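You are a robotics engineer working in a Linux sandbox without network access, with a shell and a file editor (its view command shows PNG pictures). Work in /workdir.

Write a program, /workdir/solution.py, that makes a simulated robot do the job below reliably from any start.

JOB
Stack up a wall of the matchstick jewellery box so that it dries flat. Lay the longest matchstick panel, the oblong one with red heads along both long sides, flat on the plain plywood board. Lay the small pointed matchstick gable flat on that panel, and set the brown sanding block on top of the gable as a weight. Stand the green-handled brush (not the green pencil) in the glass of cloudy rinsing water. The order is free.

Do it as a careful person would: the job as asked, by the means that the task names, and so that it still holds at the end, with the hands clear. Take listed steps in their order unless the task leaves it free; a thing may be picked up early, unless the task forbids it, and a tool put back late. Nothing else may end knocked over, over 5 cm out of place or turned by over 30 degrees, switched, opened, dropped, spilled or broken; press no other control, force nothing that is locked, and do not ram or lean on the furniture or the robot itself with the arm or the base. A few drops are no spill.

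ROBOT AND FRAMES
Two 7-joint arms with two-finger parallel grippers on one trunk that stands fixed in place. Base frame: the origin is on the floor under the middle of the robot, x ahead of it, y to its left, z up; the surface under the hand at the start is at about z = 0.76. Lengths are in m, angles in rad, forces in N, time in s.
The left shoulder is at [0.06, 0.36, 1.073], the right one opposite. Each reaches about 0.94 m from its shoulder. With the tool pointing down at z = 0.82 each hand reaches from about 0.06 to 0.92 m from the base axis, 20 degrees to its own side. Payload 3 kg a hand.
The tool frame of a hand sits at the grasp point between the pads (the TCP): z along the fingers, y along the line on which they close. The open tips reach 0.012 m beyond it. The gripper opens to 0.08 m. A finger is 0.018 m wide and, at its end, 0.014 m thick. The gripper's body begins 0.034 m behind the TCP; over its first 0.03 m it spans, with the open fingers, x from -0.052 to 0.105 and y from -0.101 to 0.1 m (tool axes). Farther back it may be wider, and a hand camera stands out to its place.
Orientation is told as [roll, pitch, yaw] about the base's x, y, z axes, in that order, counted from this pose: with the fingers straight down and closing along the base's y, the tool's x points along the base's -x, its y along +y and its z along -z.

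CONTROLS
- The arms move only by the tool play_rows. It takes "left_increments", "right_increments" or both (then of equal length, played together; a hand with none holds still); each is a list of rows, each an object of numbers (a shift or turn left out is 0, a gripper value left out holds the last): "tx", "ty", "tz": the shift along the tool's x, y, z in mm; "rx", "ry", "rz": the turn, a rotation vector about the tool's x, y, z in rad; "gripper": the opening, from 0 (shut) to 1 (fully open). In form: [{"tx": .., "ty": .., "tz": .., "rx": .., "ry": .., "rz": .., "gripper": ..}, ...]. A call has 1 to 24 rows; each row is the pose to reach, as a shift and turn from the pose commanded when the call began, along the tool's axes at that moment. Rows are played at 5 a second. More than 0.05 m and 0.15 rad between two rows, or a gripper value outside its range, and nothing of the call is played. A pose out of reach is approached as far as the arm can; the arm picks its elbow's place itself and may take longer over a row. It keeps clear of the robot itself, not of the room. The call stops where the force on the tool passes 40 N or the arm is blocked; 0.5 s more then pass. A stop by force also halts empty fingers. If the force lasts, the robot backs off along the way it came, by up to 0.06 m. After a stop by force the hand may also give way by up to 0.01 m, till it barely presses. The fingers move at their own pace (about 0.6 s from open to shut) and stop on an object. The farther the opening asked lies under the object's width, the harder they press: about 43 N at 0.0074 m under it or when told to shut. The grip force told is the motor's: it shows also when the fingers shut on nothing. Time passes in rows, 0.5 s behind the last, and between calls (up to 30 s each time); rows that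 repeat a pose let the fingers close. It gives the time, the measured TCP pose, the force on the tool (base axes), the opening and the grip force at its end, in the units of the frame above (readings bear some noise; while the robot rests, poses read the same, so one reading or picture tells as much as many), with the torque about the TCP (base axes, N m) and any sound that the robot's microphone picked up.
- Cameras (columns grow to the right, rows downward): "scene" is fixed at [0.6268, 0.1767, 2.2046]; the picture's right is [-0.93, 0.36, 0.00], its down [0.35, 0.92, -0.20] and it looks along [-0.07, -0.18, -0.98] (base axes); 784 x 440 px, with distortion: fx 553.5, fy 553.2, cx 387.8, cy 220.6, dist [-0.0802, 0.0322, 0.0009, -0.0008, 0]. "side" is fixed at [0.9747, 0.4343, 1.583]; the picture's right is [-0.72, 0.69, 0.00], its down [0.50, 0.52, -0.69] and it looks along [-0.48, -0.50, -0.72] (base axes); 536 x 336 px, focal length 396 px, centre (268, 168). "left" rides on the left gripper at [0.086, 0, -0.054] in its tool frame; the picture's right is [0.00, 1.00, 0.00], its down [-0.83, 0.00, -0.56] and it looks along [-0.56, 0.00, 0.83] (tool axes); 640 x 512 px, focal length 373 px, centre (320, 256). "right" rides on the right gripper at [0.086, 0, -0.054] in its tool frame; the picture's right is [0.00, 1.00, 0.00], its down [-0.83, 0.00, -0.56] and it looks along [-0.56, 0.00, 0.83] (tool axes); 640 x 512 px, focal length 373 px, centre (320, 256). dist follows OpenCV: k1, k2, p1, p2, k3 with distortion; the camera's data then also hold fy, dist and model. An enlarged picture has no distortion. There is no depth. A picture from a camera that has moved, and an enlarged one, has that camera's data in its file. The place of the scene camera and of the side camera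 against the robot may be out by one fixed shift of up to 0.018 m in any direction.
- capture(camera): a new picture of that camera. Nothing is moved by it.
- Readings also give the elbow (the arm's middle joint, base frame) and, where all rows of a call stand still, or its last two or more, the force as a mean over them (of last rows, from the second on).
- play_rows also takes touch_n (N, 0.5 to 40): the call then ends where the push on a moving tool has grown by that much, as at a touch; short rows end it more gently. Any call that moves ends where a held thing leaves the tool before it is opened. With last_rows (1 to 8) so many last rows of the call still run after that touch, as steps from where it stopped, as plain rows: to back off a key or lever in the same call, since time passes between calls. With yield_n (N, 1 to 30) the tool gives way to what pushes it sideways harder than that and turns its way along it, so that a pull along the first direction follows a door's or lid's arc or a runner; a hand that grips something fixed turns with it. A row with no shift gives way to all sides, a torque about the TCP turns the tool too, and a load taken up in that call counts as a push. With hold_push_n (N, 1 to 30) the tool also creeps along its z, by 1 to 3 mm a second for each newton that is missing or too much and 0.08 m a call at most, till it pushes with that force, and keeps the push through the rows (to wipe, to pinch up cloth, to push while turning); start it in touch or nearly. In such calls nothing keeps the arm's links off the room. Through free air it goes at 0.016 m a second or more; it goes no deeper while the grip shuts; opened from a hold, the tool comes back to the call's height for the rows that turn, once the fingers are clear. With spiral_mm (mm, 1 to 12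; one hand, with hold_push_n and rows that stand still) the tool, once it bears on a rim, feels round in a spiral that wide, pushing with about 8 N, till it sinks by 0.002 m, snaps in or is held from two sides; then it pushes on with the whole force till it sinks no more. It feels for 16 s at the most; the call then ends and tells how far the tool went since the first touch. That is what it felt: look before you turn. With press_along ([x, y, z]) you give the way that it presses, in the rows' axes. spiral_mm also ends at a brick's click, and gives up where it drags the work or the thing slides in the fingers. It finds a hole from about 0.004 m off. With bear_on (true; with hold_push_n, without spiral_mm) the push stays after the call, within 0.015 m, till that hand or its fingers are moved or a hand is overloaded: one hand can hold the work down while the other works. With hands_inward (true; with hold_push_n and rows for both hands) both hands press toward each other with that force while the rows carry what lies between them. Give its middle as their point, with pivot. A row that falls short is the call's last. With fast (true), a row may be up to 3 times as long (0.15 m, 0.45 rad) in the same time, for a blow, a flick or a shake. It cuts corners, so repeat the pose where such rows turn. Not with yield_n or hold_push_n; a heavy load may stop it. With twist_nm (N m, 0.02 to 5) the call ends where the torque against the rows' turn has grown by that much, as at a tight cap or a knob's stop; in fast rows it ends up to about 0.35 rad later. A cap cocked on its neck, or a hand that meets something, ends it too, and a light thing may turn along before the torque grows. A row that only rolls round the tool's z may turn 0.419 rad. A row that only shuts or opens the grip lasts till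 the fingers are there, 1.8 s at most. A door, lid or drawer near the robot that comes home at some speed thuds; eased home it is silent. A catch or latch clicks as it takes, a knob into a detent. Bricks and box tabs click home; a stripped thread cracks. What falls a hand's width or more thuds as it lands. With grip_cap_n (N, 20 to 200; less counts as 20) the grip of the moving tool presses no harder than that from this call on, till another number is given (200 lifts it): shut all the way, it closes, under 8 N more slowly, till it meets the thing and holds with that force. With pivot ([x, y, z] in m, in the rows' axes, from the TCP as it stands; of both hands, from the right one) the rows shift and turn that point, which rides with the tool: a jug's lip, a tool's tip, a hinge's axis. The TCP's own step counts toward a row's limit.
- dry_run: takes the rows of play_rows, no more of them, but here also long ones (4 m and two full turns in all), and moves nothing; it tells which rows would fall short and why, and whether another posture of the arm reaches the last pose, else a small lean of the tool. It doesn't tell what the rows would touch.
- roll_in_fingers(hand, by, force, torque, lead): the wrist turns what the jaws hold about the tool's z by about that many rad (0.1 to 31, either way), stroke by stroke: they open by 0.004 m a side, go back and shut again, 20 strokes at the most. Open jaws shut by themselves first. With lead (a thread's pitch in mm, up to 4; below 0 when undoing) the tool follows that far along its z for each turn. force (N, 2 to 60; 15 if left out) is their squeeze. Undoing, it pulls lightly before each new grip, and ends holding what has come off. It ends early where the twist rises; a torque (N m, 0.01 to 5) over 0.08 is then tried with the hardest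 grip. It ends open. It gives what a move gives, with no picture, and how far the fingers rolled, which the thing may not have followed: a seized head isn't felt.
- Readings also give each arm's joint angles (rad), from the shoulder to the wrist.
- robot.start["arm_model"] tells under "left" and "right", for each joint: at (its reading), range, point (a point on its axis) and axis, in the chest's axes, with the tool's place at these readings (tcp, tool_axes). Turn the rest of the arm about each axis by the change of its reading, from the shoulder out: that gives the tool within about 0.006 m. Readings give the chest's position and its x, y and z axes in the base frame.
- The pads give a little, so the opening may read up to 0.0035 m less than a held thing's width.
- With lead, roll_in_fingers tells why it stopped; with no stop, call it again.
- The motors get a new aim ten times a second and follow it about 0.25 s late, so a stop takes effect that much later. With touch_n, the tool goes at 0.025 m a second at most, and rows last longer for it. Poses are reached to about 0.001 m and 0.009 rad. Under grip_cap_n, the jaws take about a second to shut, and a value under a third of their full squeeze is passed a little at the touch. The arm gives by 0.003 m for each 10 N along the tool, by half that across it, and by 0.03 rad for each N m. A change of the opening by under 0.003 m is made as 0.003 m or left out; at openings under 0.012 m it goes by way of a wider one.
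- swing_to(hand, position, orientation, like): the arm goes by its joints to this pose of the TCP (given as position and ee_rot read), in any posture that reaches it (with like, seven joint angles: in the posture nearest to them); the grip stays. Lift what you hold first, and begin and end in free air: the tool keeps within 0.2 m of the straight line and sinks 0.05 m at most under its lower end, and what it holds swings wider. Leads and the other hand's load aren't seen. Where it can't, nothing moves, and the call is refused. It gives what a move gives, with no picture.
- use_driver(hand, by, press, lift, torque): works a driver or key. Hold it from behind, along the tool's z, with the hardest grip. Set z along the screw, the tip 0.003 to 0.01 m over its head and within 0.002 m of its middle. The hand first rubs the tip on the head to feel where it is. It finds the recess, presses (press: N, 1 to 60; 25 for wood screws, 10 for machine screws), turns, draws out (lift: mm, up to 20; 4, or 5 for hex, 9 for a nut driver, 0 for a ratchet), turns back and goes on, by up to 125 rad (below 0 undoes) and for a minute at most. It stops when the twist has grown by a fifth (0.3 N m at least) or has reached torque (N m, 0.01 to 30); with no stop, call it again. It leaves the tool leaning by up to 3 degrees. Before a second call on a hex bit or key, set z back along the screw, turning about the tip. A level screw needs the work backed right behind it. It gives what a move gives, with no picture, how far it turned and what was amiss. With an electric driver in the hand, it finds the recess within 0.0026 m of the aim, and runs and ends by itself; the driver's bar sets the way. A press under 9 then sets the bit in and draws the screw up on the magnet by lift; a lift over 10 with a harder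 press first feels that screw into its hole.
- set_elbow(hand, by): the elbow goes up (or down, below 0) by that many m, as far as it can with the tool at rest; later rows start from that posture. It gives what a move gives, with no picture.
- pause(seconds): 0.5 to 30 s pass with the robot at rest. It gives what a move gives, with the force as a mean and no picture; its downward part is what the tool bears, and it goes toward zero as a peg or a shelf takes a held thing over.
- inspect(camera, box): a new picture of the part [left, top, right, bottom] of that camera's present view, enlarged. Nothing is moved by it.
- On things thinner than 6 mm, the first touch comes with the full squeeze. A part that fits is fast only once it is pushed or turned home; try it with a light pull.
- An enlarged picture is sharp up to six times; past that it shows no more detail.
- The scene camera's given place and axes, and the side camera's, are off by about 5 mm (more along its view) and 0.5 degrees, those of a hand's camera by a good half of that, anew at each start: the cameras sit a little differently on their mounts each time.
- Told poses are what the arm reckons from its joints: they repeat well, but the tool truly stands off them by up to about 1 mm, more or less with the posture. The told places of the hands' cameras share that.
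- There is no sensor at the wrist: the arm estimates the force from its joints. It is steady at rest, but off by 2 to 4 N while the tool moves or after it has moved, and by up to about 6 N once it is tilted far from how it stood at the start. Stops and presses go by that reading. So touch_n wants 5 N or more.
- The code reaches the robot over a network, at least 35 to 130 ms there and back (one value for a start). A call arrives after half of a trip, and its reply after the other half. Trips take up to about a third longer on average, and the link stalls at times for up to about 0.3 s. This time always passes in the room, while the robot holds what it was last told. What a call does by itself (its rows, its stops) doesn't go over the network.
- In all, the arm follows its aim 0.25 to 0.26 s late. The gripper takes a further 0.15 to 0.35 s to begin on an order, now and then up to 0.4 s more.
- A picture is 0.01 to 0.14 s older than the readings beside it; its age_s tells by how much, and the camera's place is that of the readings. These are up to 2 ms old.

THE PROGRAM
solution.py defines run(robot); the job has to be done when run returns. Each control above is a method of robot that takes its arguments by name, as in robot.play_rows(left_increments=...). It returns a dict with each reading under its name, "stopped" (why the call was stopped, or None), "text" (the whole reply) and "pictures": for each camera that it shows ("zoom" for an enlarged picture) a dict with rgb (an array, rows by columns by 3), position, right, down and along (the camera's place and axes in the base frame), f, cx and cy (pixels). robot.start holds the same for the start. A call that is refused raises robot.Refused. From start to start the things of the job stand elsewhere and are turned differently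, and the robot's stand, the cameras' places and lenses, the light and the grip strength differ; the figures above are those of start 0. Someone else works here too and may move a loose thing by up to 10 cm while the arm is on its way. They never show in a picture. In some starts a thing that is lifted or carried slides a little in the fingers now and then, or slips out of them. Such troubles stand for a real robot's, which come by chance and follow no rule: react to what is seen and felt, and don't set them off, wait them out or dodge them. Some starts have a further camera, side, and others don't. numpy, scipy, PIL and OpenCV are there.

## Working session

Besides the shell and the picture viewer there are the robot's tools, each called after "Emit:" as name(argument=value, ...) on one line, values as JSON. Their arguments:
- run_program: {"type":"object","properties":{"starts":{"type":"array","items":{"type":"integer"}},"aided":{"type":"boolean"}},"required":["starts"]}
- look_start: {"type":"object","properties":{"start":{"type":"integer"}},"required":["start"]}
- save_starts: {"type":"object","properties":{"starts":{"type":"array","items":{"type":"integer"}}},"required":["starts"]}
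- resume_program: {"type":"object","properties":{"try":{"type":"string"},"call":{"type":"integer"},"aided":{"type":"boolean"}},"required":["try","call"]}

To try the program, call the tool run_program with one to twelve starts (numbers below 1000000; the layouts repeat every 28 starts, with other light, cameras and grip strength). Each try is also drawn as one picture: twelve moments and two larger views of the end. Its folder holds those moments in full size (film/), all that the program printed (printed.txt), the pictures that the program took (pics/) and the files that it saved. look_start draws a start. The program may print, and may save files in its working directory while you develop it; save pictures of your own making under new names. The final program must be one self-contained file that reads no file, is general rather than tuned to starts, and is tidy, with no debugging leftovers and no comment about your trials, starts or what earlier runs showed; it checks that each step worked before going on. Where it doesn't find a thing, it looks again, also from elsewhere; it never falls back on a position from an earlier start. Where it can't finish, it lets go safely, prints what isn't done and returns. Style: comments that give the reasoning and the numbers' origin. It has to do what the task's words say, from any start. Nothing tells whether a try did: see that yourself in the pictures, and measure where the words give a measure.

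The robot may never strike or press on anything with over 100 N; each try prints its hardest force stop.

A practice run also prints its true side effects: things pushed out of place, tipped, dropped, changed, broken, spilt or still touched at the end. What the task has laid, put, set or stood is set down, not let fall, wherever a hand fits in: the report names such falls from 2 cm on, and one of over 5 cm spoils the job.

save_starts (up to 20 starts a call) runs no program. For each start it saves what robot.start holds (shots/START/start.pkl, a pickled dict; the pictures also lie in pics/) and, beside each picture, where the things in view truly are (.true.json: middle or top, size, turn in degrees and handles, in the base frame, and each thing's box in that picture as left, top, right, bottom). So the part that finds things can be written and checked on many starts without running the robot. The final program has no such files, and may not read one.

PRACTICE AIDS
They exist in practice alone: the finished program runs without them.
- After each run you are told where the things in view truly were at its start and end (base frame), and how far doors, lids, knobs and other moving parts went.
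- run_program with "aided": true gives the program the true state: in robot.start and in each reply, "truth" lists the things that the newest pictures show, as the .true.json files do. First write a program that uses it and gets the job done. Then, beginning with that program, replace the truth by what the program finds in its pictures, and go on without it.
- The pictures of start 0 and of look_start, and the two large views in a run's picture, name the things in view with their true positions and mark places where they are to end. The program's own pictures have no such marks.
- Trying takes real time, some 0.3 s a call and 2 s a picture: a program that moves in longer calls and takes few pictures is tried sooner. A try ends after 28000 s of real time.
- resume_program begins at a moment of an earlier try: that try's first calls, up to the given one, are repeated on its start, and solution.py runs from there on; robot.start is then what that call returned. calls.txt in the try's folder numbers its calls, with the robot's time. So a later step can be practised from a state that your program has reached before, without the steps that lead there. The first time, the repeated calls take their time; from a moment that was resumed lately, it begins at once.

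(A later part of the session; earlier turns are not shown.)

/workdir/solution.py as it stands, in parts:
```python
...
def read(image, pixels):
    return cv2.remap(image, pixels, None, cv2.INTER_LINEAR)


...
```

View /workdir/runs/030_start107/film.png

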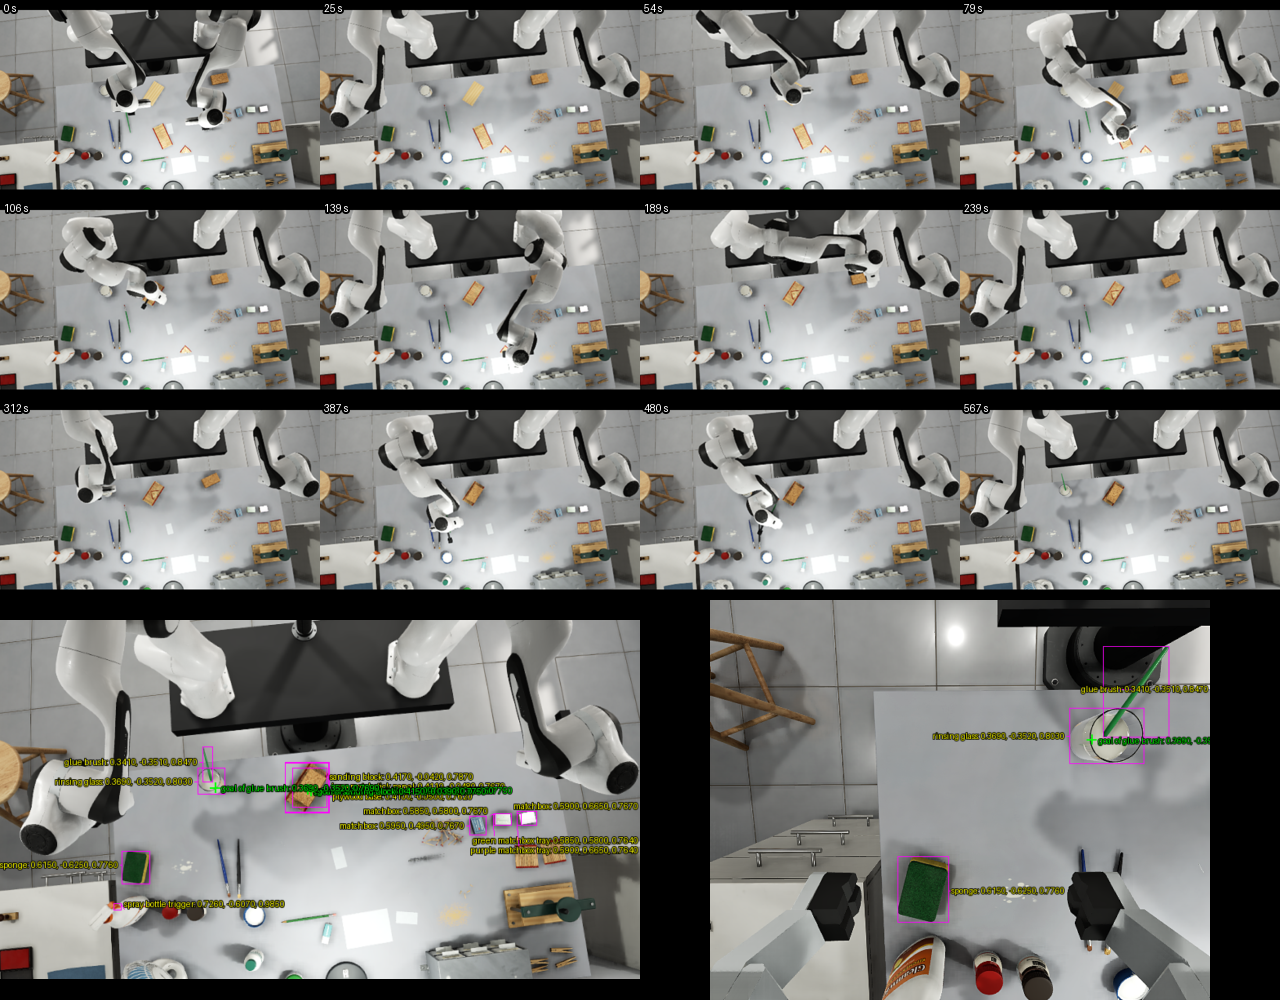

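Emit:
run_program(starts=[110,111,112,113,114,115,116,117,118], aided=false)

```text
start 110: the program ran to its end; ended at 440 s after 240 calls; force stops 0; side effects: none; picture: runs/031_start110/film.png
truly, at the start (base frame, m): long matchstick panel middle [0.668, 0.167, 0.763], turned 2.0 degrees; plywood base middle [0.383, -0.224, 0.762], turned 75.0 degrees; matchstick gable middle [0.735, 0.022, 0.762], turned -52.0 degrees; sanding block middle [0.433, 0.433, 0.775], turned -149.0 degrees; glue brush middle [0.665, -0.181, 0.764], turned 6.0 degrees; water glass top [0.488, -0.399, 0.769], turned -130.0 degrees; match middle [0.637, 0.324, 0.761], turned -114.0 degrees; tweezers middle [0.682, 0.313, 0.764], turned 93.0 degrees; match middle [0.606, 0.324, 0.761], turned -43.0 degrees; tweezer leg middle [0.686, 0.301, 0.763], turned to -0.0 degrees (shut 0.0, open 4.0); match middle [0.628, 0.347, 0.764], turned 84.0 degrees; match middle [0.624, 0.339, 0.761], turned 106.0 degrees; match middle [0.58, 0.34, 0.761], turned -71.0 degrees; match middle [0.576, 0.356, 0.764], turned 33.0 degrees; match middle [0.63, 0.363, 0.761], turned -38.0 degrees; match middle [0.632, 0.372, 0.764], turned -4.0 degrees
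truly, at the end (base frame, m): long matchstick panel middle [0.381, -0.225, 0.767], turned -111.0 degrees; plywood base middle [0.385, -0.225, 0.762], turned 75.0 degrees; matchstick gable middle [0.378, -0.227, 0.771], turned -29.0 degrees; sanding block middle [0.375, -0.224, 0.787], turned 74.0 degrees; glue brush middle [0.46, -0.398, 0.846], turned -1.0 degrees; water glass top [0.488, -0.399, 0.769], turned -130.0 degrees; rinsing glass middle [0.488, -0.399, 0.803], turned -130.0 degrees; matchbox middle [0.585, 0.58, 0.767], turned -96.0 degrees; green matchbox tray middle [0.585, 0.58, 0.764], slid to 0.0 (shut 0.0, open 0.04); sponge middle [0.615, -0.625, 0.776]; matchbox middle [0.595, 0.495, 0.767], turned 8.0 degrees; blue matchbox tray middle [0.595, 0.495, 0.764], slid to 0.0 (shut 0.0, open 0.04); matchbox middle [0.59, 0.665, 0.767], turned -87.0 degrees; purple matchbox tray middle [0.59, 0.665, 0.764], slid to 0.0 (shut 0.0, open 0.04); match middle [0.566, 0.426, 0.761], turned -88.0 degrees; spray bottle middle [0.75, -0.635, 0.895], turned -50.0 degrees
truly, parts that move: tweezer leg turns from 0 (shut) to 4 (open) degrees: -0 at the start, -0 to -0 on the way, -0 at the end; blue matchbox tray slides from 0 (shut) to 40 (open) mm: 0 at the start, 0 to 0 on the way, 0 at the end; spray bottle trigger turns from 0 (shut) to 20 (open) degrees: -0 at the start, -0 to -0 on the way, -0 at the end; desk fan vanes turns from 0 (shut) to 180 (open) degrees: 0 at the start, 0 to 0 on the way, 0 at the end; purple matchbox tray slides from 0 (shut) to 40 (open) mm: 0 at the start, 0 to 0 on the way, 0 at the end; press wheel turns from 0 (shut) to 1440 (open) degrees: 0 at the start, 0 to 0 on the way, 0 at the end; green matchbox tray slides from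 0 (shut) to 40 (open) mm: 0 at the start, 0 to 0 on the way, 0 at the end; lamp switch turns from -8 (shut) to 8 (open) degrees: 8 at the start, 8 to 8 on the way, 8 at the end
Trying again: the brush is not where it should be.
Trying again: the right arm was stopped: stopped in row 5 (right hand): the held thing left the tool; the commanded pose is now the measured one.
All done.

start 111: the program ran to its end; ended at 335 s after 167 calls; force stops 0; side effects: none; picture: runs/031_start111/film.png
truly, at the start (base frame, m): long matchstick panel middle [0.756, -0.041, 0.763], turned 92.0 degrees; plywood base middle [0.473, -0.071, 0.762], turned 58.0 degrees; matchstick gable middle [0.806, 0.114, 0.762], turned -18.0 degrees; sanding block middle [0.546, 0.121, 0.775], turned 166.0 degrees; glue brush middle [0.711, -0.198, 0.764], turned 173.0 degrees; water glass top [0.503, -0.303, 0.769], turned 93.0 degrees; rinsing glass middle [0.503, -0.303, 0.803], turned 93.0 degrees; varnish brush middle [0.702, -0.294, 0.766], turned -4.0 degrees; match middle [0.63, 0.34, 0.761], turned -71.0 degrees; match middle [0.616, 0.351, 0.761], turned -66.0 degrees; match middle [0.656, 0.324, 0.761], turned -43.0 degrees; paint brush middle [0.696, -0.343, 0.765], turned 7.0 degrees; match middle [0.626, 0.356, 0.764], turned 33.0 degrees; match middle [0.687, 0.324, 0.761], turned -114.0 degrees; match middle [0.674, 0.339, 0.761], turned 106.0 degrees; match middle [0.636, 0.368, 0.761], turned 113.0 degrees
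truly, at the end (base frame, m): long matchstick panel middle [0.474, -0.07, 0.767], turned 53.0 degrees; plywood base middle [0.473, -0.071, 0.762], turned 58.0 degrees; matchstick gable middle [0.471, -0.073, 0.771], turned -43.0 degrees; sanding block middle [0.469, -0.069, 0.787], turned 59.0 degrees; glue brush middle [0.475, -0.301, 0.846], turned -1.0 degrees; water glass top [0.503, -0.303, 0.769], turned 93.0 degrees; matchbox middle [0.635, 0.58, 0.767], turned -96.0 degrees; green matchbox tray middle [0.635, 0.58, 0.764], slid to 0.0 (shut 0.0, open 0.04); matchbox middle [0.645, 0.495, 0.767], turned 8.0 degrees; sponge middle [0.665, -0.625, 0.776]; blue matchbox tray middle [0.645, 0.495, 0.764], slid to 0.0 (shut 0.0, open 0.04); matchbox middle [0.64, 0.665, 0.767], turned -87.0 degrees; purple matchbox tray middle [0.64, 0.665, 0.764], slid to 0.0 (shut 0.0, open 0.04); match middle [0.616, 0.426, 0.761], turned -88.0 degrees; rinsing glass middle [0.503, -0.303, 0.803], turned 93.0 degrees; match middle [0.635, 0.424, 0.764], turned 64.0 degrees
truly, parts that move: green matchbox tray slides from 0 (shut) to 40 (open) mm: 0 at the start, 0 to 0 on the way, 0 at the end; blue matchbox tray slides from 0 (shut) to 40 (open) mm: 0 at the start, 0 to 0 on the way, 0 at the end; purple matchbox tray slides from 0 (shut) to 40 (open) mm: 0 at the start, 0 to 0 on the way, 0 at the end; spray bottle trigger turns from 0 (shut) to 20 (open) degrees: -0 at the start, -0 to -0 on the way, -0 at the end; desk fan vanes turns from 0 (shut) to 180 (open) degrees: 0 at the start, 0 to 0 on the way, 0 at the end; tweezer leg turns from 0 (shut) to 4 (open) degrees: -0 at the start, -0 to -0 on the way, -0 at the end; lamp switch turns from -8 (shut) to 8 (open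) degrees: 8 at the start, 8 to 8 on the way, 8 at the end
All done.

start 112: the program ran to its end; ended at 324 s after 165 calls; force stops 0; side effects: none; picture: runs/031_start112/film.png
truly, at the start (base frame, m): long matchstick panel middle [0.75, 0.119, 0.763], turned -163.0 degrees; plywood base middle [0.545, -0.114, 0.762], turned -170.0 degrees; matchstick gable middle [0.777, -0.21, 0.762], turned 29.0 degrees; sanding block middle [0.393, 0.294, 0.775], turned -26.0 degrees; glue brush middle [0.678, -0.461, 0.764], turned -21.0 degrees; water glass top [0.41, -0.252, 0.769], turned 19.0 degrees; rinsing glass middle [0.41, -0.252, 0.803], turned 19.0 degrees; match middle [0.63, 0.29, 0.761], turned -71.0 degrees; match middle [0.656, 0.274, 0.761], turned -43.0 degrees; match middle [0.616, 0.301, 0.761], turned -66.0 degrees; match middle [0.626, 0.306, 0.764], turned 33.0 degrees; match middle [0.687, 0.274, 0.761], turned -114.0 degrees; match middle [0.674, 0.29, 0.761], turned 106.0 degrees; match middle [0.678, 0.297, 0.764], turned 84.0 degrees; match middle [0.636, 0.323, 0.764], turned 7.0 degrees; match middle [0.636, 0.319, 0.761], turned 113.0 degrees
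truly, at the end (base frame, m): long matchstick panel middle [0.544, -0.119, 0.767], turned 5.0 degrees; plywood base middle [0.545, -0.115, 0.762], turned -170.0 degrees; matchstick gable middle [0.545, -0.119, 0.771], turned 88.0 degrees; sanding block middle [0.543, -0.123, 0.787], turned -169.0 degrees; glue brush middle [0.382, -0.25, 0.846], turned -4.0 degrees; water glass top [0.41, -0.252, 0.769], turned 19.0 degrees; matchbox middle [0.635, 0.53, 0.767], turned -96.0 degrees; green matchbox tray middle [0.635, 0.53, 0.764], slid to 0.0 (shut 0.0, open 0.04); matchbox middle [0.64, 0.615, 0.767], turned -87.0 degrees; matchbox middle [0.645, 0.445, 0.767], turned 8.0 degrees; sponge middle [0.665, -0.675, 0.776]; blue matchbox tray middle [0.645, 0.445, 0.764], slid to 0.0 (shut 0.0, open 0.04)
truly, parts that move: green matchbox tray slides from 0 (shut) to 40 (open) mm: 0 at the start, 0 to 0 on the way, 0 at the end; blue matchbox tray slides from 0 (shut) to 40 (open) mm: 0 at the start, 0 to 0 on the way, 0 at the end; desk fan vanes turns from 0 (shut) to 180 (open) degrees: 0 at the start, 0 to 0 on the way, 0 at the end; spray bottle trigger turns from 0 (shut) to 20 (open) degrees: -0 at the start, -0 to -0 on the way, -0 at the end; press wheel turns from 0 (shut) to 1440 (open) degrees: 0 at the start, 0 to 0 on the way, 0 at the end; tweezer leg turns from 0 (shut) to 4 (open) degrees: -0 at the start, -0 to -0 on the way, -0 at the end; lamp switch turns from -8 (shut) to 8 (open) degrees: 8 at the start, 8 to 8 on the way, 8 at the end; bottom right parts cabinet drawer slides from 0 (shut) to 109 (open) mm: 0 at the start, 0 to 0 on the way, 0 at the end
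All done.

start 113: the program ran to its end; ended at 489 s after 250 calls; force stops 0; side effects: none; picture: runs/031_start113/film.png
truly, at the start (base frame, m): long matchstick panel middle [0.673, 0.108, 0.763], turned 171.0 degrees; plywood base middle [0.514, -0.133, 0.762], turned 97.0 degrees; matchstick gable middle [0.75, -0.191, 0.762], turned 53.0 degrees; sanding block middle [0.428, 0.378, 0.775], turned 149.0 degrees; glue brush middle [0.696, -0.298, 0.764], turned 0.0 degrees; water glass top [0.387, -0.11, 0.769], turned 101.0 degrees; rinsing glass middle [0.387, -0.11, 0.803], turned 101.0 degrees; match middle [0.616, 0.301, 0.761], turned -66.0 degrees; match middle [0.63, 0.29, 0.761], turned -71.0 degrees; match middle [0.626, 0.306, 0.764], turned 33.0 degrees; match middle [0.656, 0.274, 0.761], turned -43.0 degrees; match middle [0.636, 0.323, 0.764], turned 7.0 degrees; match middle [0.636, 0.319, 0.761], turned 113.0 degrees; match middle [0.621, 0.336, 0.761], turned -92.0 degrees; match middle [0.674, 0.29, 0.761], turned 106.0 degrees; match middle [0.687, 0.274, 0.761], turned -114.0 degrees
truly, at the end (base frame, m): long matchstick panel middle [0.517, -0.136, 0.767], turned -88.0 degrees; plywood base middle [0.515, -0.133, 0.762], turned 97.0 degrees; matchstick gable middle [0.519, -0.134, 0.771], turned 114.0 degrees; sanding block middle [0.521, -0.138, 0.787], turned 37.0 degrees; glue brush middle [0.359, -0.11, 0.846], turned 0.0 degrees; water glass top [0.387, -0.11, 0.769], turned 101.0 degrees; spray bottle trigger middle [0.776, -0.657, 0.985], turned to -0.0 degrees (shut 0.0, open 20.0); matchbox middle [0.635, 0.53, 0.767], turned -96.0 degrees; green matchbox tray middle [0.635, 0.53, 0.764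], slid to 0.0 (shut 0.0, open 0.04); matchbox middle [0.645, 0.445, 0.767], turned 8.0 degrees; sponge middle [0.665, -0.675, 0.776]; blue matchbox tray middle [0.645, 0.445, 0.764], slid to 0.0 (shut 0.0, open 0.04)
truly, parts that move: spray bottle trigger turns from 0 (shut) to 20 (open) degrees: -0 at the start, -0 to -0 on the way, -0 at the end; green matchbox tray slides from 0 (shut) to 40 (open) mm: 0 at the start, 0 to 0 on the way, 0 at the end; blue matchbox tray slides from 0 (shut) to 40 (open) mm: 0 at the start, 0 to 0 on the way, 0 at the end; desk fan vanes turns from 0 (shut) to 180 (open) degrees: 0 at the start, 0 to 0 on the way, 0 at the end; press wheel turns from 0 (shut) to 1440 (open) degrees: 0 at the start, 0 to 0 on the way, 0 at the end; tweezer leg turns from 0 (shut) to 4 (open) degrees: -0 at the start, -0 to -0 on the way, -0 at the end; dial turns from 0 (shut) to 355 (open) degrees: 0 at the start, 0 to 0 on the way, 0 at the end
Trying again: the right arm was stopped: stopped in row 5 (right hand): the held thing left the tool; the commanded pose is now the measured one.
Trying again: the left arm was stopped: stopped in row 19 (left hand): the held thing left the tool; the commanded pose is now the measured one.
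All done.

start 114: the program ran to its end; ended at 305 s after 163 calls; force stops 0; side effects: none; picture: runs/031_start114/film.png
truly, at the start (base frame, m): long matchstick panel middle [0.667, 0.041, 0.763], turned 162.0 degrees; plywood base middle [0.425, -0.231, 0.762], turned 35.0 degrees; matchstick gable middle [0.684, -0.167, 0.762], turned -125.0 degrees; sanding block middle [0.464, 0.021, 0.775], turned -86.0 degrees; glue brush middle [0.661, -0.308, 0.764], turned -167.0 degrees; water glass top [0.575, -0.535, 0.769], turned 121.0 degrees; rinsing glass middle [0.575, -0.535, 0.803], turned 121.0 degrees; match middle [0.63, 0.24, 0.761], turned -71.0 degrees; match middle [0.616, 0.251, 0.761], turned -66.0 degrees; match middle [0.656, 0.224, 0.761], turned -43.0 degrees; match middle [0.626, 0.256, 0.764], turned 33.0 degrees; match middle [0.636, 0.269, 0.761], turned 113.0 degrees; match middle [0.636, 0.273, 0.764], turned 7.0 degrees; match middle [0.687, 0.224, 0.761], turned -114.0 degrees; match middle [0.674, 0.24, 0.761], turned 106.0 degrees; match middle [0.621, 0.286, 0.761], turned -92.0 degrees
truly, at the end (base frame, m): long matchstick panel middle [0.428, -0.236, 0.767], turned 29.0 degrees; plywood base middle [0.427, -0.233, 0.762], turned 35.0 degrees; matchstick gable middle [0.423, -0.238, 0.771], turned -67.0 degrees; sanding block middle [0.424, -0.234, 0.787], turned -145.0 degrees; glue brush middle [0.603, -0.538, 0.846], turned 177.0 degrees; water glass top [0.575, -0.535, 0.769], turned 121.0 degrees; rinsing glass middle [0.575, -0.535, 0.803], turned 121.0 degrees; matchbox middle [0.64, 0.565, 0.767], turned -87.0 degrees; purple matchbox tray middle [0.64, 0.565, 0.764], slid to 0.0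 (shut 0.0, open 0.04); matchbox middle [0.635, 0.48, 0.767], turned -96.0 degrees; green matchbox tray middle [0.635, 0.48, 0.764], slid to 0.0 (shut 0.0, open 0.04)
truly, parts that move: purple matchbox tray slides from 0 (shut) to 40 (open) mm: 0 at the start, 0 to 0 on the way, 0 at the end; green matchbox tray slides from 0 (shut) to 40 (open) mm: 0 at the start, 0 to 0 on the way, 0 at the end; press wheel turns from 0 (shut) to 1440 (open) degrees: 0 at the start, 0 to 0 on the way, 0 at the end; blue matchbox tray slides from 0 (shut) to 40 (open) mm: 0 at the start, 0 to 0 on the way, 0 at the end; tweezer leg turns from 0 (shut) to 4 (open) degrees: -0 at the start, -0 to -0 on the way, -0 at the end; spray bottle trigger turns from 0 (shut) to 20 (open) degrees: -0 at the start, -0 to -0 on the way, -0 at the end
All done.

start 115: the program ran to its end; ended at 343 s after 174 calls; force stops 0; side effects: none; picture: runs/031_start115/film.png
truly, at the start (base frame, m): long matchstick panel middle [0.765, 0.13, 0.763], turned -139.0 degrees; plywood base middle [0.462, -0.049, 0.762], turned 85.0 degrees; matchstick gable middle [0.601, 0.197, 0.762], turned 162.0 degrees; sanding block middle [0.483, 0.408, 0.775], turned -32.0 degrees; glue brush middle [0.659, -0.254, 0.764], turned 4.0 degrees; rinsing glass middle [0.465, -0.201, 0.803], turned -123.0 degrees; match middle [0.616, 0.351, 0.761], turned -66.0 degrees; match middle [0.626, 0.356, 0.764], turned 33.0 degrees; match middle [0.63, 0.34, 0.761], turned -71.0 degrees; match middle [0.621, 0.386, 0.761], turned -92.0 degrees; match middle [0.636, 0.373, 0.764], turned 7.0 degrees; match middle [0.636, 0.368, 0.761], turned 113.0 degrees; match middle [0.656, 0.324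, 0.761], turned -43.0 degrees; match middle [0.633, 0.401, 0.761], turned -79.0 degrees; match middle [0.616, 0.426, 0.761], turned -88.0 degrees; match middle [0.652, 0.387, 0.761], turned 91.0 degrees
truly, at the end (base frame, m): long matchstick panel middle [0.461, -0.049, 0.767], turned -100.0 degrees; plywood base middle [0.462, -0.049, 0.762], turned 85.0 degrees; matchstick gable middle [0.463, -0.048, 0.771], turned 163.0 degrees; sanding block middle [0.465, -0.051, 0.787], turned -95.0 degrees; glue brush middle [0.437, -0.203, 0.846], turned 3.0 degrees; water glass top [0.465, -0.201, 0.769], turned -123.0 degrees; matchbox middle [0.635, 0.58, 0.767], turned -96.0 degrees; green matchbox tray middle [0.635, 0.58, 0.764], slid to 0.0 (shut 0.0, open 0.04); matchbox middle [0.645, 0.495, 0.767], turned 8.0 degrees; sponge middle [0.665, -0.625, 0.776]; blue matchbox tray middle [0.645, 0.495, 0.764], slid to 0.0 (shut 0.0, open 0.04); matchbox middle [0.64, 0.665, 0.767], turned -87.0 degrees; purple matchbox tray middle [0.64, 0.665, 0.764], slid to 0.0 (shut 0.0, open 0.04); match middle [0.616, 0.426, 0.761], turned -88.0 degrees; match middle [0.635, 0.424, 0.764], turned 64.0 degrees
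truly, parts that move: green matchbox tray slides from 0 (shut) to 40 (open) mm: 0 at the start, 0 to 0 on the way, 0 at the end; blue matchbox tray slides from 0 (shut) to 40 (open) mm: 0 at the start, 0 to 0 on the way, 0 at the end; purple matchbox tray slides from 0 (shut) to 40 (open) mm: 0 at the start, 0 to 0 on the way, 0 at the end; desk fan vanes turns from 0 (shut) to 180 (open) degrees: 0 at the start, 0 to 0 on the way, 0 at the end; spray bottle trigger turns from 0 (shut) to 20 (open) degrees: -0 at the start, -0 to -0 on the way, -0 at the end; tweezer leg turns from 0 (shut) to 4 (open) degrees: -0 at the start, -0 to -0 on the way, -0 at the end; lamp switch turns from -8 (shut) to 8 (open) degrees: 8 at the start, 8 to 8 on the way, 8 at the end; top right parts cabinet drawer slides from 0 (shut) to 109 (open) mm: 0 at the start, 0 to 0 on the way, 0 at the end
The block has been moved.
All done.

start 116: the program ran to its end; ended at 436 s after 208 calls; force stops 0; side effects: none; picture: runs/031_start116/film.png
truly, at the start (base frame, m): long matchstick panel middle [0.77, 0.096, 0.763], turned -148.0 degrees; plywood base middle [0.522, -0.124, 0.762], turned -50.0 degrees; matchstick gable middle [0.799, -0.098, 0.762], turned -33.0 degrees; sanding block middle [0.455, 0.116, 0.775], turned 78.0 degrees; glue brush middle [0.695, -0.269, 0.764], turned 3.0 degrees; water glass top [0.443, -0.505, 0.769], turned -100.0 degrees; match middle [0.616, 0.301, 0.761], turned -66.0 degrees; match middle [0.63, 0.29, 0.761], turned -71.0 degrees; match middle [0.626, 0.306, 0.764], turned 33.0 degrees; match middle [0.656, 0.274, 0.761], turned -43.0 degrees; match middle [0.636, 0.323, 0.764], turned 7.0 degrees; match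 middle [0.636, 0.318, 0.761], turned 113.0 degrees; match middle [0.621, 0.336, 0.761], turned -92.0 degrees; match middle [0.674, 0.289, 0.761], turned 106.0 degrees; match middle [0.687, 0.274, 0.761], turned -114.0 degrees; match middle [0.678, 0.296, 0.764], turned 84.0 degrees
truly, at the end (base frame, m): long matchstick panel middle [0.524, -0.123, 0.767], turned 125.0 degrees; plywood base middle [0.522, -0.124, 0.762], turned -50.0 degrees; matchstick gable middle [0.525, -0.123, 0.771], turned 29.0 degrees; sanding block middle [0.52, -0.122, 0.787], turned 131.0 degrees; glue brush middle [0.415, -0.506, 0.846], turned 0.0 degrees; water glass top [0.443, -0.505, 0.769], turned -100.0 degrees; rinsing glass middle [0.443, -0.505, 0.803], turned -100.0 degrees; spray bottle trigger middle [0.776, -0.657, 0.985], turned to -0.0 degrees (shut 0.0, open 20.0); matchbox middle [0.635, 0.53, 0.767], turned -96.0 degrees; green matchbox tray middle [0.635, 0.53, 0.764], slid to 0.0 (shut 0.0, open 0.04); matchbox middle [0.64, 0.615, 0.767], turned -87.0 degrees; purple matchbox tray middle [0.64, 0.615, 0.764], slid to 0.0 (shut 0.0, open 0.04); matchbox middle [0.645, 0.445, 0.767], turned 8.0 degrees; sponge middle [0.665, -0.675, 0.776]; blue matchbox tray middle [0.645, 0.445, 0.764], slid to 0.0 (shut 0.0, open 0.04)
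truly, parts that move: spray bottle trigger turns from 0 (shut) to 20 (open) degrees: -0 at the start, -0 to -0 on the way, -0 at the end; green matchbox tray slides from 0 (shut) to 40 (open) mm: 0 at the start, 0 to 0 on the way, 0 at the end; purple matchbox tray slides from 0 (shut) to 40 (open) mm: 0 at the start, 0 to 0 on the way, 0 at the end; blue matchbox tray slides from 0 (shut) to 40 (open) mm: 0 at the start, 0 to 0 on the way, 0 at the end; desk fan vanes turns from 0 (shut) to 180 (open) degrees: 0 at the start, 0 to 0 on the way, 0 at the end; press wheel turns from 0 (shut) to 1440 (open) degrees: 0 at the start, 0 to 0 on the way, 0 at the end; tweezer leg turns from 0 (shut) to 4 (open) degrees: -0 at the start, -0 to -0 on the way, -0 at the end; lamp switch turns from -8 (shut) to 8 (open) degrees: 8 at the start, 8 to 8 on the way, 8 at the end
The gable has been moved.
All done.

start 117: the program ran to its end; ended at 383 s after 198 calls; force stops 0; side effects: none; picture: runs/031_start117/film.png
truly, at the start (base frame, m): long matchstick panel middle [0.61, 0.053, 0.763], turned 7.0 degrees; plywood base middle [0.401, 0.057, 0.762], turned 110.0 degrees; matchstick gable middle [0.752, -0.11, 0.762], turned -106.0 degrees; sanding block middle [0.523, 0.289, 0.775], turned 161.0 degrees; glue brush middle [0.718, -0.247, 0.764], turned 0.0 degrees; water glass top [0.394, -0.194, 0.769], turned -23.0 degrees; rinsing glass middle [0.394, -0.194, 0.803], turned -23.0 degrees; tweezers middle [0.732, 0.263, 0.764], turned 93.0 degrees; match middle [0.656, 0.274, 0.761], turned -43.0 degrees; match middle [0.687, 0.274, 0.761], turned -114.0 degrees; tweezer leg middle [0.736, 0.251, 0.763], turned to -0.0 degrees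 (shut 0.0, open 4.0); match middle [0.63, 0.29, 0.761], turned -71.0 degrees; match middle [0.674, 0.289, 0.761], turned 106.0 degrees; match middle [0.678, 0.296, 0.764], turned 84.0 degrees; match middle [0.626, 0.306, 0.764], turned 33.0 degrees; match middle [0.616, 0.301, 0.761], turned -66.0 degrees
truly, at the end (base frame, m): long matchstick panel middle [0.402, 0.057, 0.767], turned -75.0 degrees; plywood base middle [0.402, 0.057, 0.762], turned 110.0 degrees; matchstick gable middle [0.403, 0.053, 0.771], turned 9.0 degrees; sanding block middle [0.4, 0.056, 0.787], turned 111.0 degrees; glue brush middle [0.366, -0.195, 0.846], turned 1.0 degrees; water glass top [0.394, -0.194, 0.769], turned -23.0 degrees; spray bottle trigger middle [0.776, -0.657, 0.985], turned to -0.0 degrees (shut 0.0, open 20.0); matchbox middle [0.635, 0.53, 0.767], turned -96.0 degrees; green matchbox tray middle [0.635, 0.53, 0.764], slid to 0.0 (shut 0.0, open 0.04); matchbox middle [0.64, 0.615, 0.767], turned -87.0 degrees; purple matchbox tray middle [0.64, 0.615, 0.764], slid to 0.0 (shut 0.0, open 0.04); matchbox middle [0.645, 0.445, 0.767], turned 8.0 degrees; sponge middle [0.665, -0.675, 0.776]; blue matchbox tray middle [0.645, 0.445, 0.764], slid to 0.0 (shut 0.0, open 0.04)
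truly, parts that move: tweezer leg turns from 0 (shut) to 4 (open) degrees: -0 at the start, -0 to -0 on the way, -0 at the end; spray bottle trigger turns from 0 (shut) to 20 (open) degrees: -0 at the start, -0 to -0 on the way, -0 at the end; green matchbox tray slides from 0 (shut) to 40 (open) mm: 0 at the start, 0 to 0 on the way, 0 at the end; purple matchbox tray slides from 0 (shut) to 40 (open) mm: 0 at the start, 0 to 0 on the way, 0 at the end; blue matchbox tray slides from 0 (shut) to 40 (open) mm: 0 at the start, 0 to 0 on the way, 0 at the end; desk fan vanes turns from 0 (shut) to 180 (open) degrees: 0 at the start, 0 to 0 on the way, 0 at the end; press wheel turns from 0 (shut) to 1440 (open) degrees: 0 at the start, 0 to 0 on the way, 0 at the end; lamp switch turns from -8 (shut) to 8 (open) degrees: 8 at the start, 8 to 8 on the way, 8 at the end
Trying again: the brush is not where it should be.
All done.

start 118: the program ran to its end; ended at 383 s after 198 calls; force stops 0; side effects: none; picture: runs/031_start118/film.png
truly, at the start (base frame, m): long matchstick panel middle [0.828, 0.099, 0.763], turned -40.0 degrees; plywood base middle [0.433, -0.027, 0.762], turned -76.0 degrees; matchstick gable middle [0.796, -0.107, 0.762], turned 81.0 degrees; sanding block middle [0.601, 0.348, 0.775], turned 72.0 degrees; glue brush middle [0.745, -0.269, 0.764], turned 3.0 degrees; water glass top [0.59, -0.424, 0.769], turned 169.0 degrees; match middle [0.666, 0.301, 0.761], turned -66.0 degrees; match middle [0.68, 0.29, 0.761], turned -71.0 degrees; match middle [0.676, 0.306, 0.764], turned 33.0 degrees; match middle [0.706, 0.274, 0.761], turned -43.0 degrees; match middle [0.671, 0.336, 0.761], turned -92.0 degrees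; match middle [0.686, 0.318, 0.761], turned 113.0 degrees; match middle [0.686, 0.323, 0.764], turned 7.0 degrees; match middle [0.683, 0.351, 0.761], turned -79.0 degrees; match middle [0.724, 0.289, 0.761], turned 106.0 degrees; match middle [0.728, 0.296, 0.764], turned 84.0 degrees
truly, at the end (base frame, m): long matchstick panel middle [0.433, -0.031, 0.767], turned -81.0 degrees; plywood base middle [0.433, -0.027, 0.762], turned -76.0 degrees; matchstick gable middle [0.434, -0.029, 0.771], turned -179.0 degrees; sanding block middle [0.437, -0.032, 0.787], turned 103.0 degrees; glue brush middle [0.562, -0.424, 0.846], turned 0.0 degrees; water glass top [0.59, -0.424, 0.769], turned 169.0 degrees; rinsing glass middle [0.59, -0.424, 0.803], turned 169.0 degrees; spray bottle trigger middle [0.826, -0.657, 0.985], turned to -0.0 degrees (shut 0.0, open 20.0)
truly, parts that move: spray bottle trigger turns from 0 (shut) to 20 (open) degrees: -0 at the start, -0 to -0 on the way, -0 at the end; blue matchbox tray slides from 0 (shut) to 40 (open) mm: 0 at the start, 0 to 0 on the way, 0 at the end; tweezer leg turns from 0 (shut) to 4 (open) degrees: -0 at the start, -0 to -0 on the way, -0 at the end; lamp switch turns from -8 (shut) to 8 (open) degrees: 8 at the start, 8 to 8 on the way, 8 at the end; green matchbox tray slides from 0 (shut) to 40 (open) mm: 0 at the start, 0 to 0 on the way, 0 at the end
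All done.
```

```bash
cd /workdir && md5sum solution.py && wc -l solution.py && grep -n -i -E "truth|open\(|pickle|imread|imwrite|debug|trial|start [0-9]" solution.py | head -20; python3 -c "import ast;ast.parse(open('solution.py').read());print('parses')"
```

```text
8a6dc2240e6bf8f3e8ae6f7f5cab29a4  solution.py
1342 solution.py
592:    To "push", the fingertips start 12 mm behind it; to "drag", they press on its middle. Aslant,
parses
```

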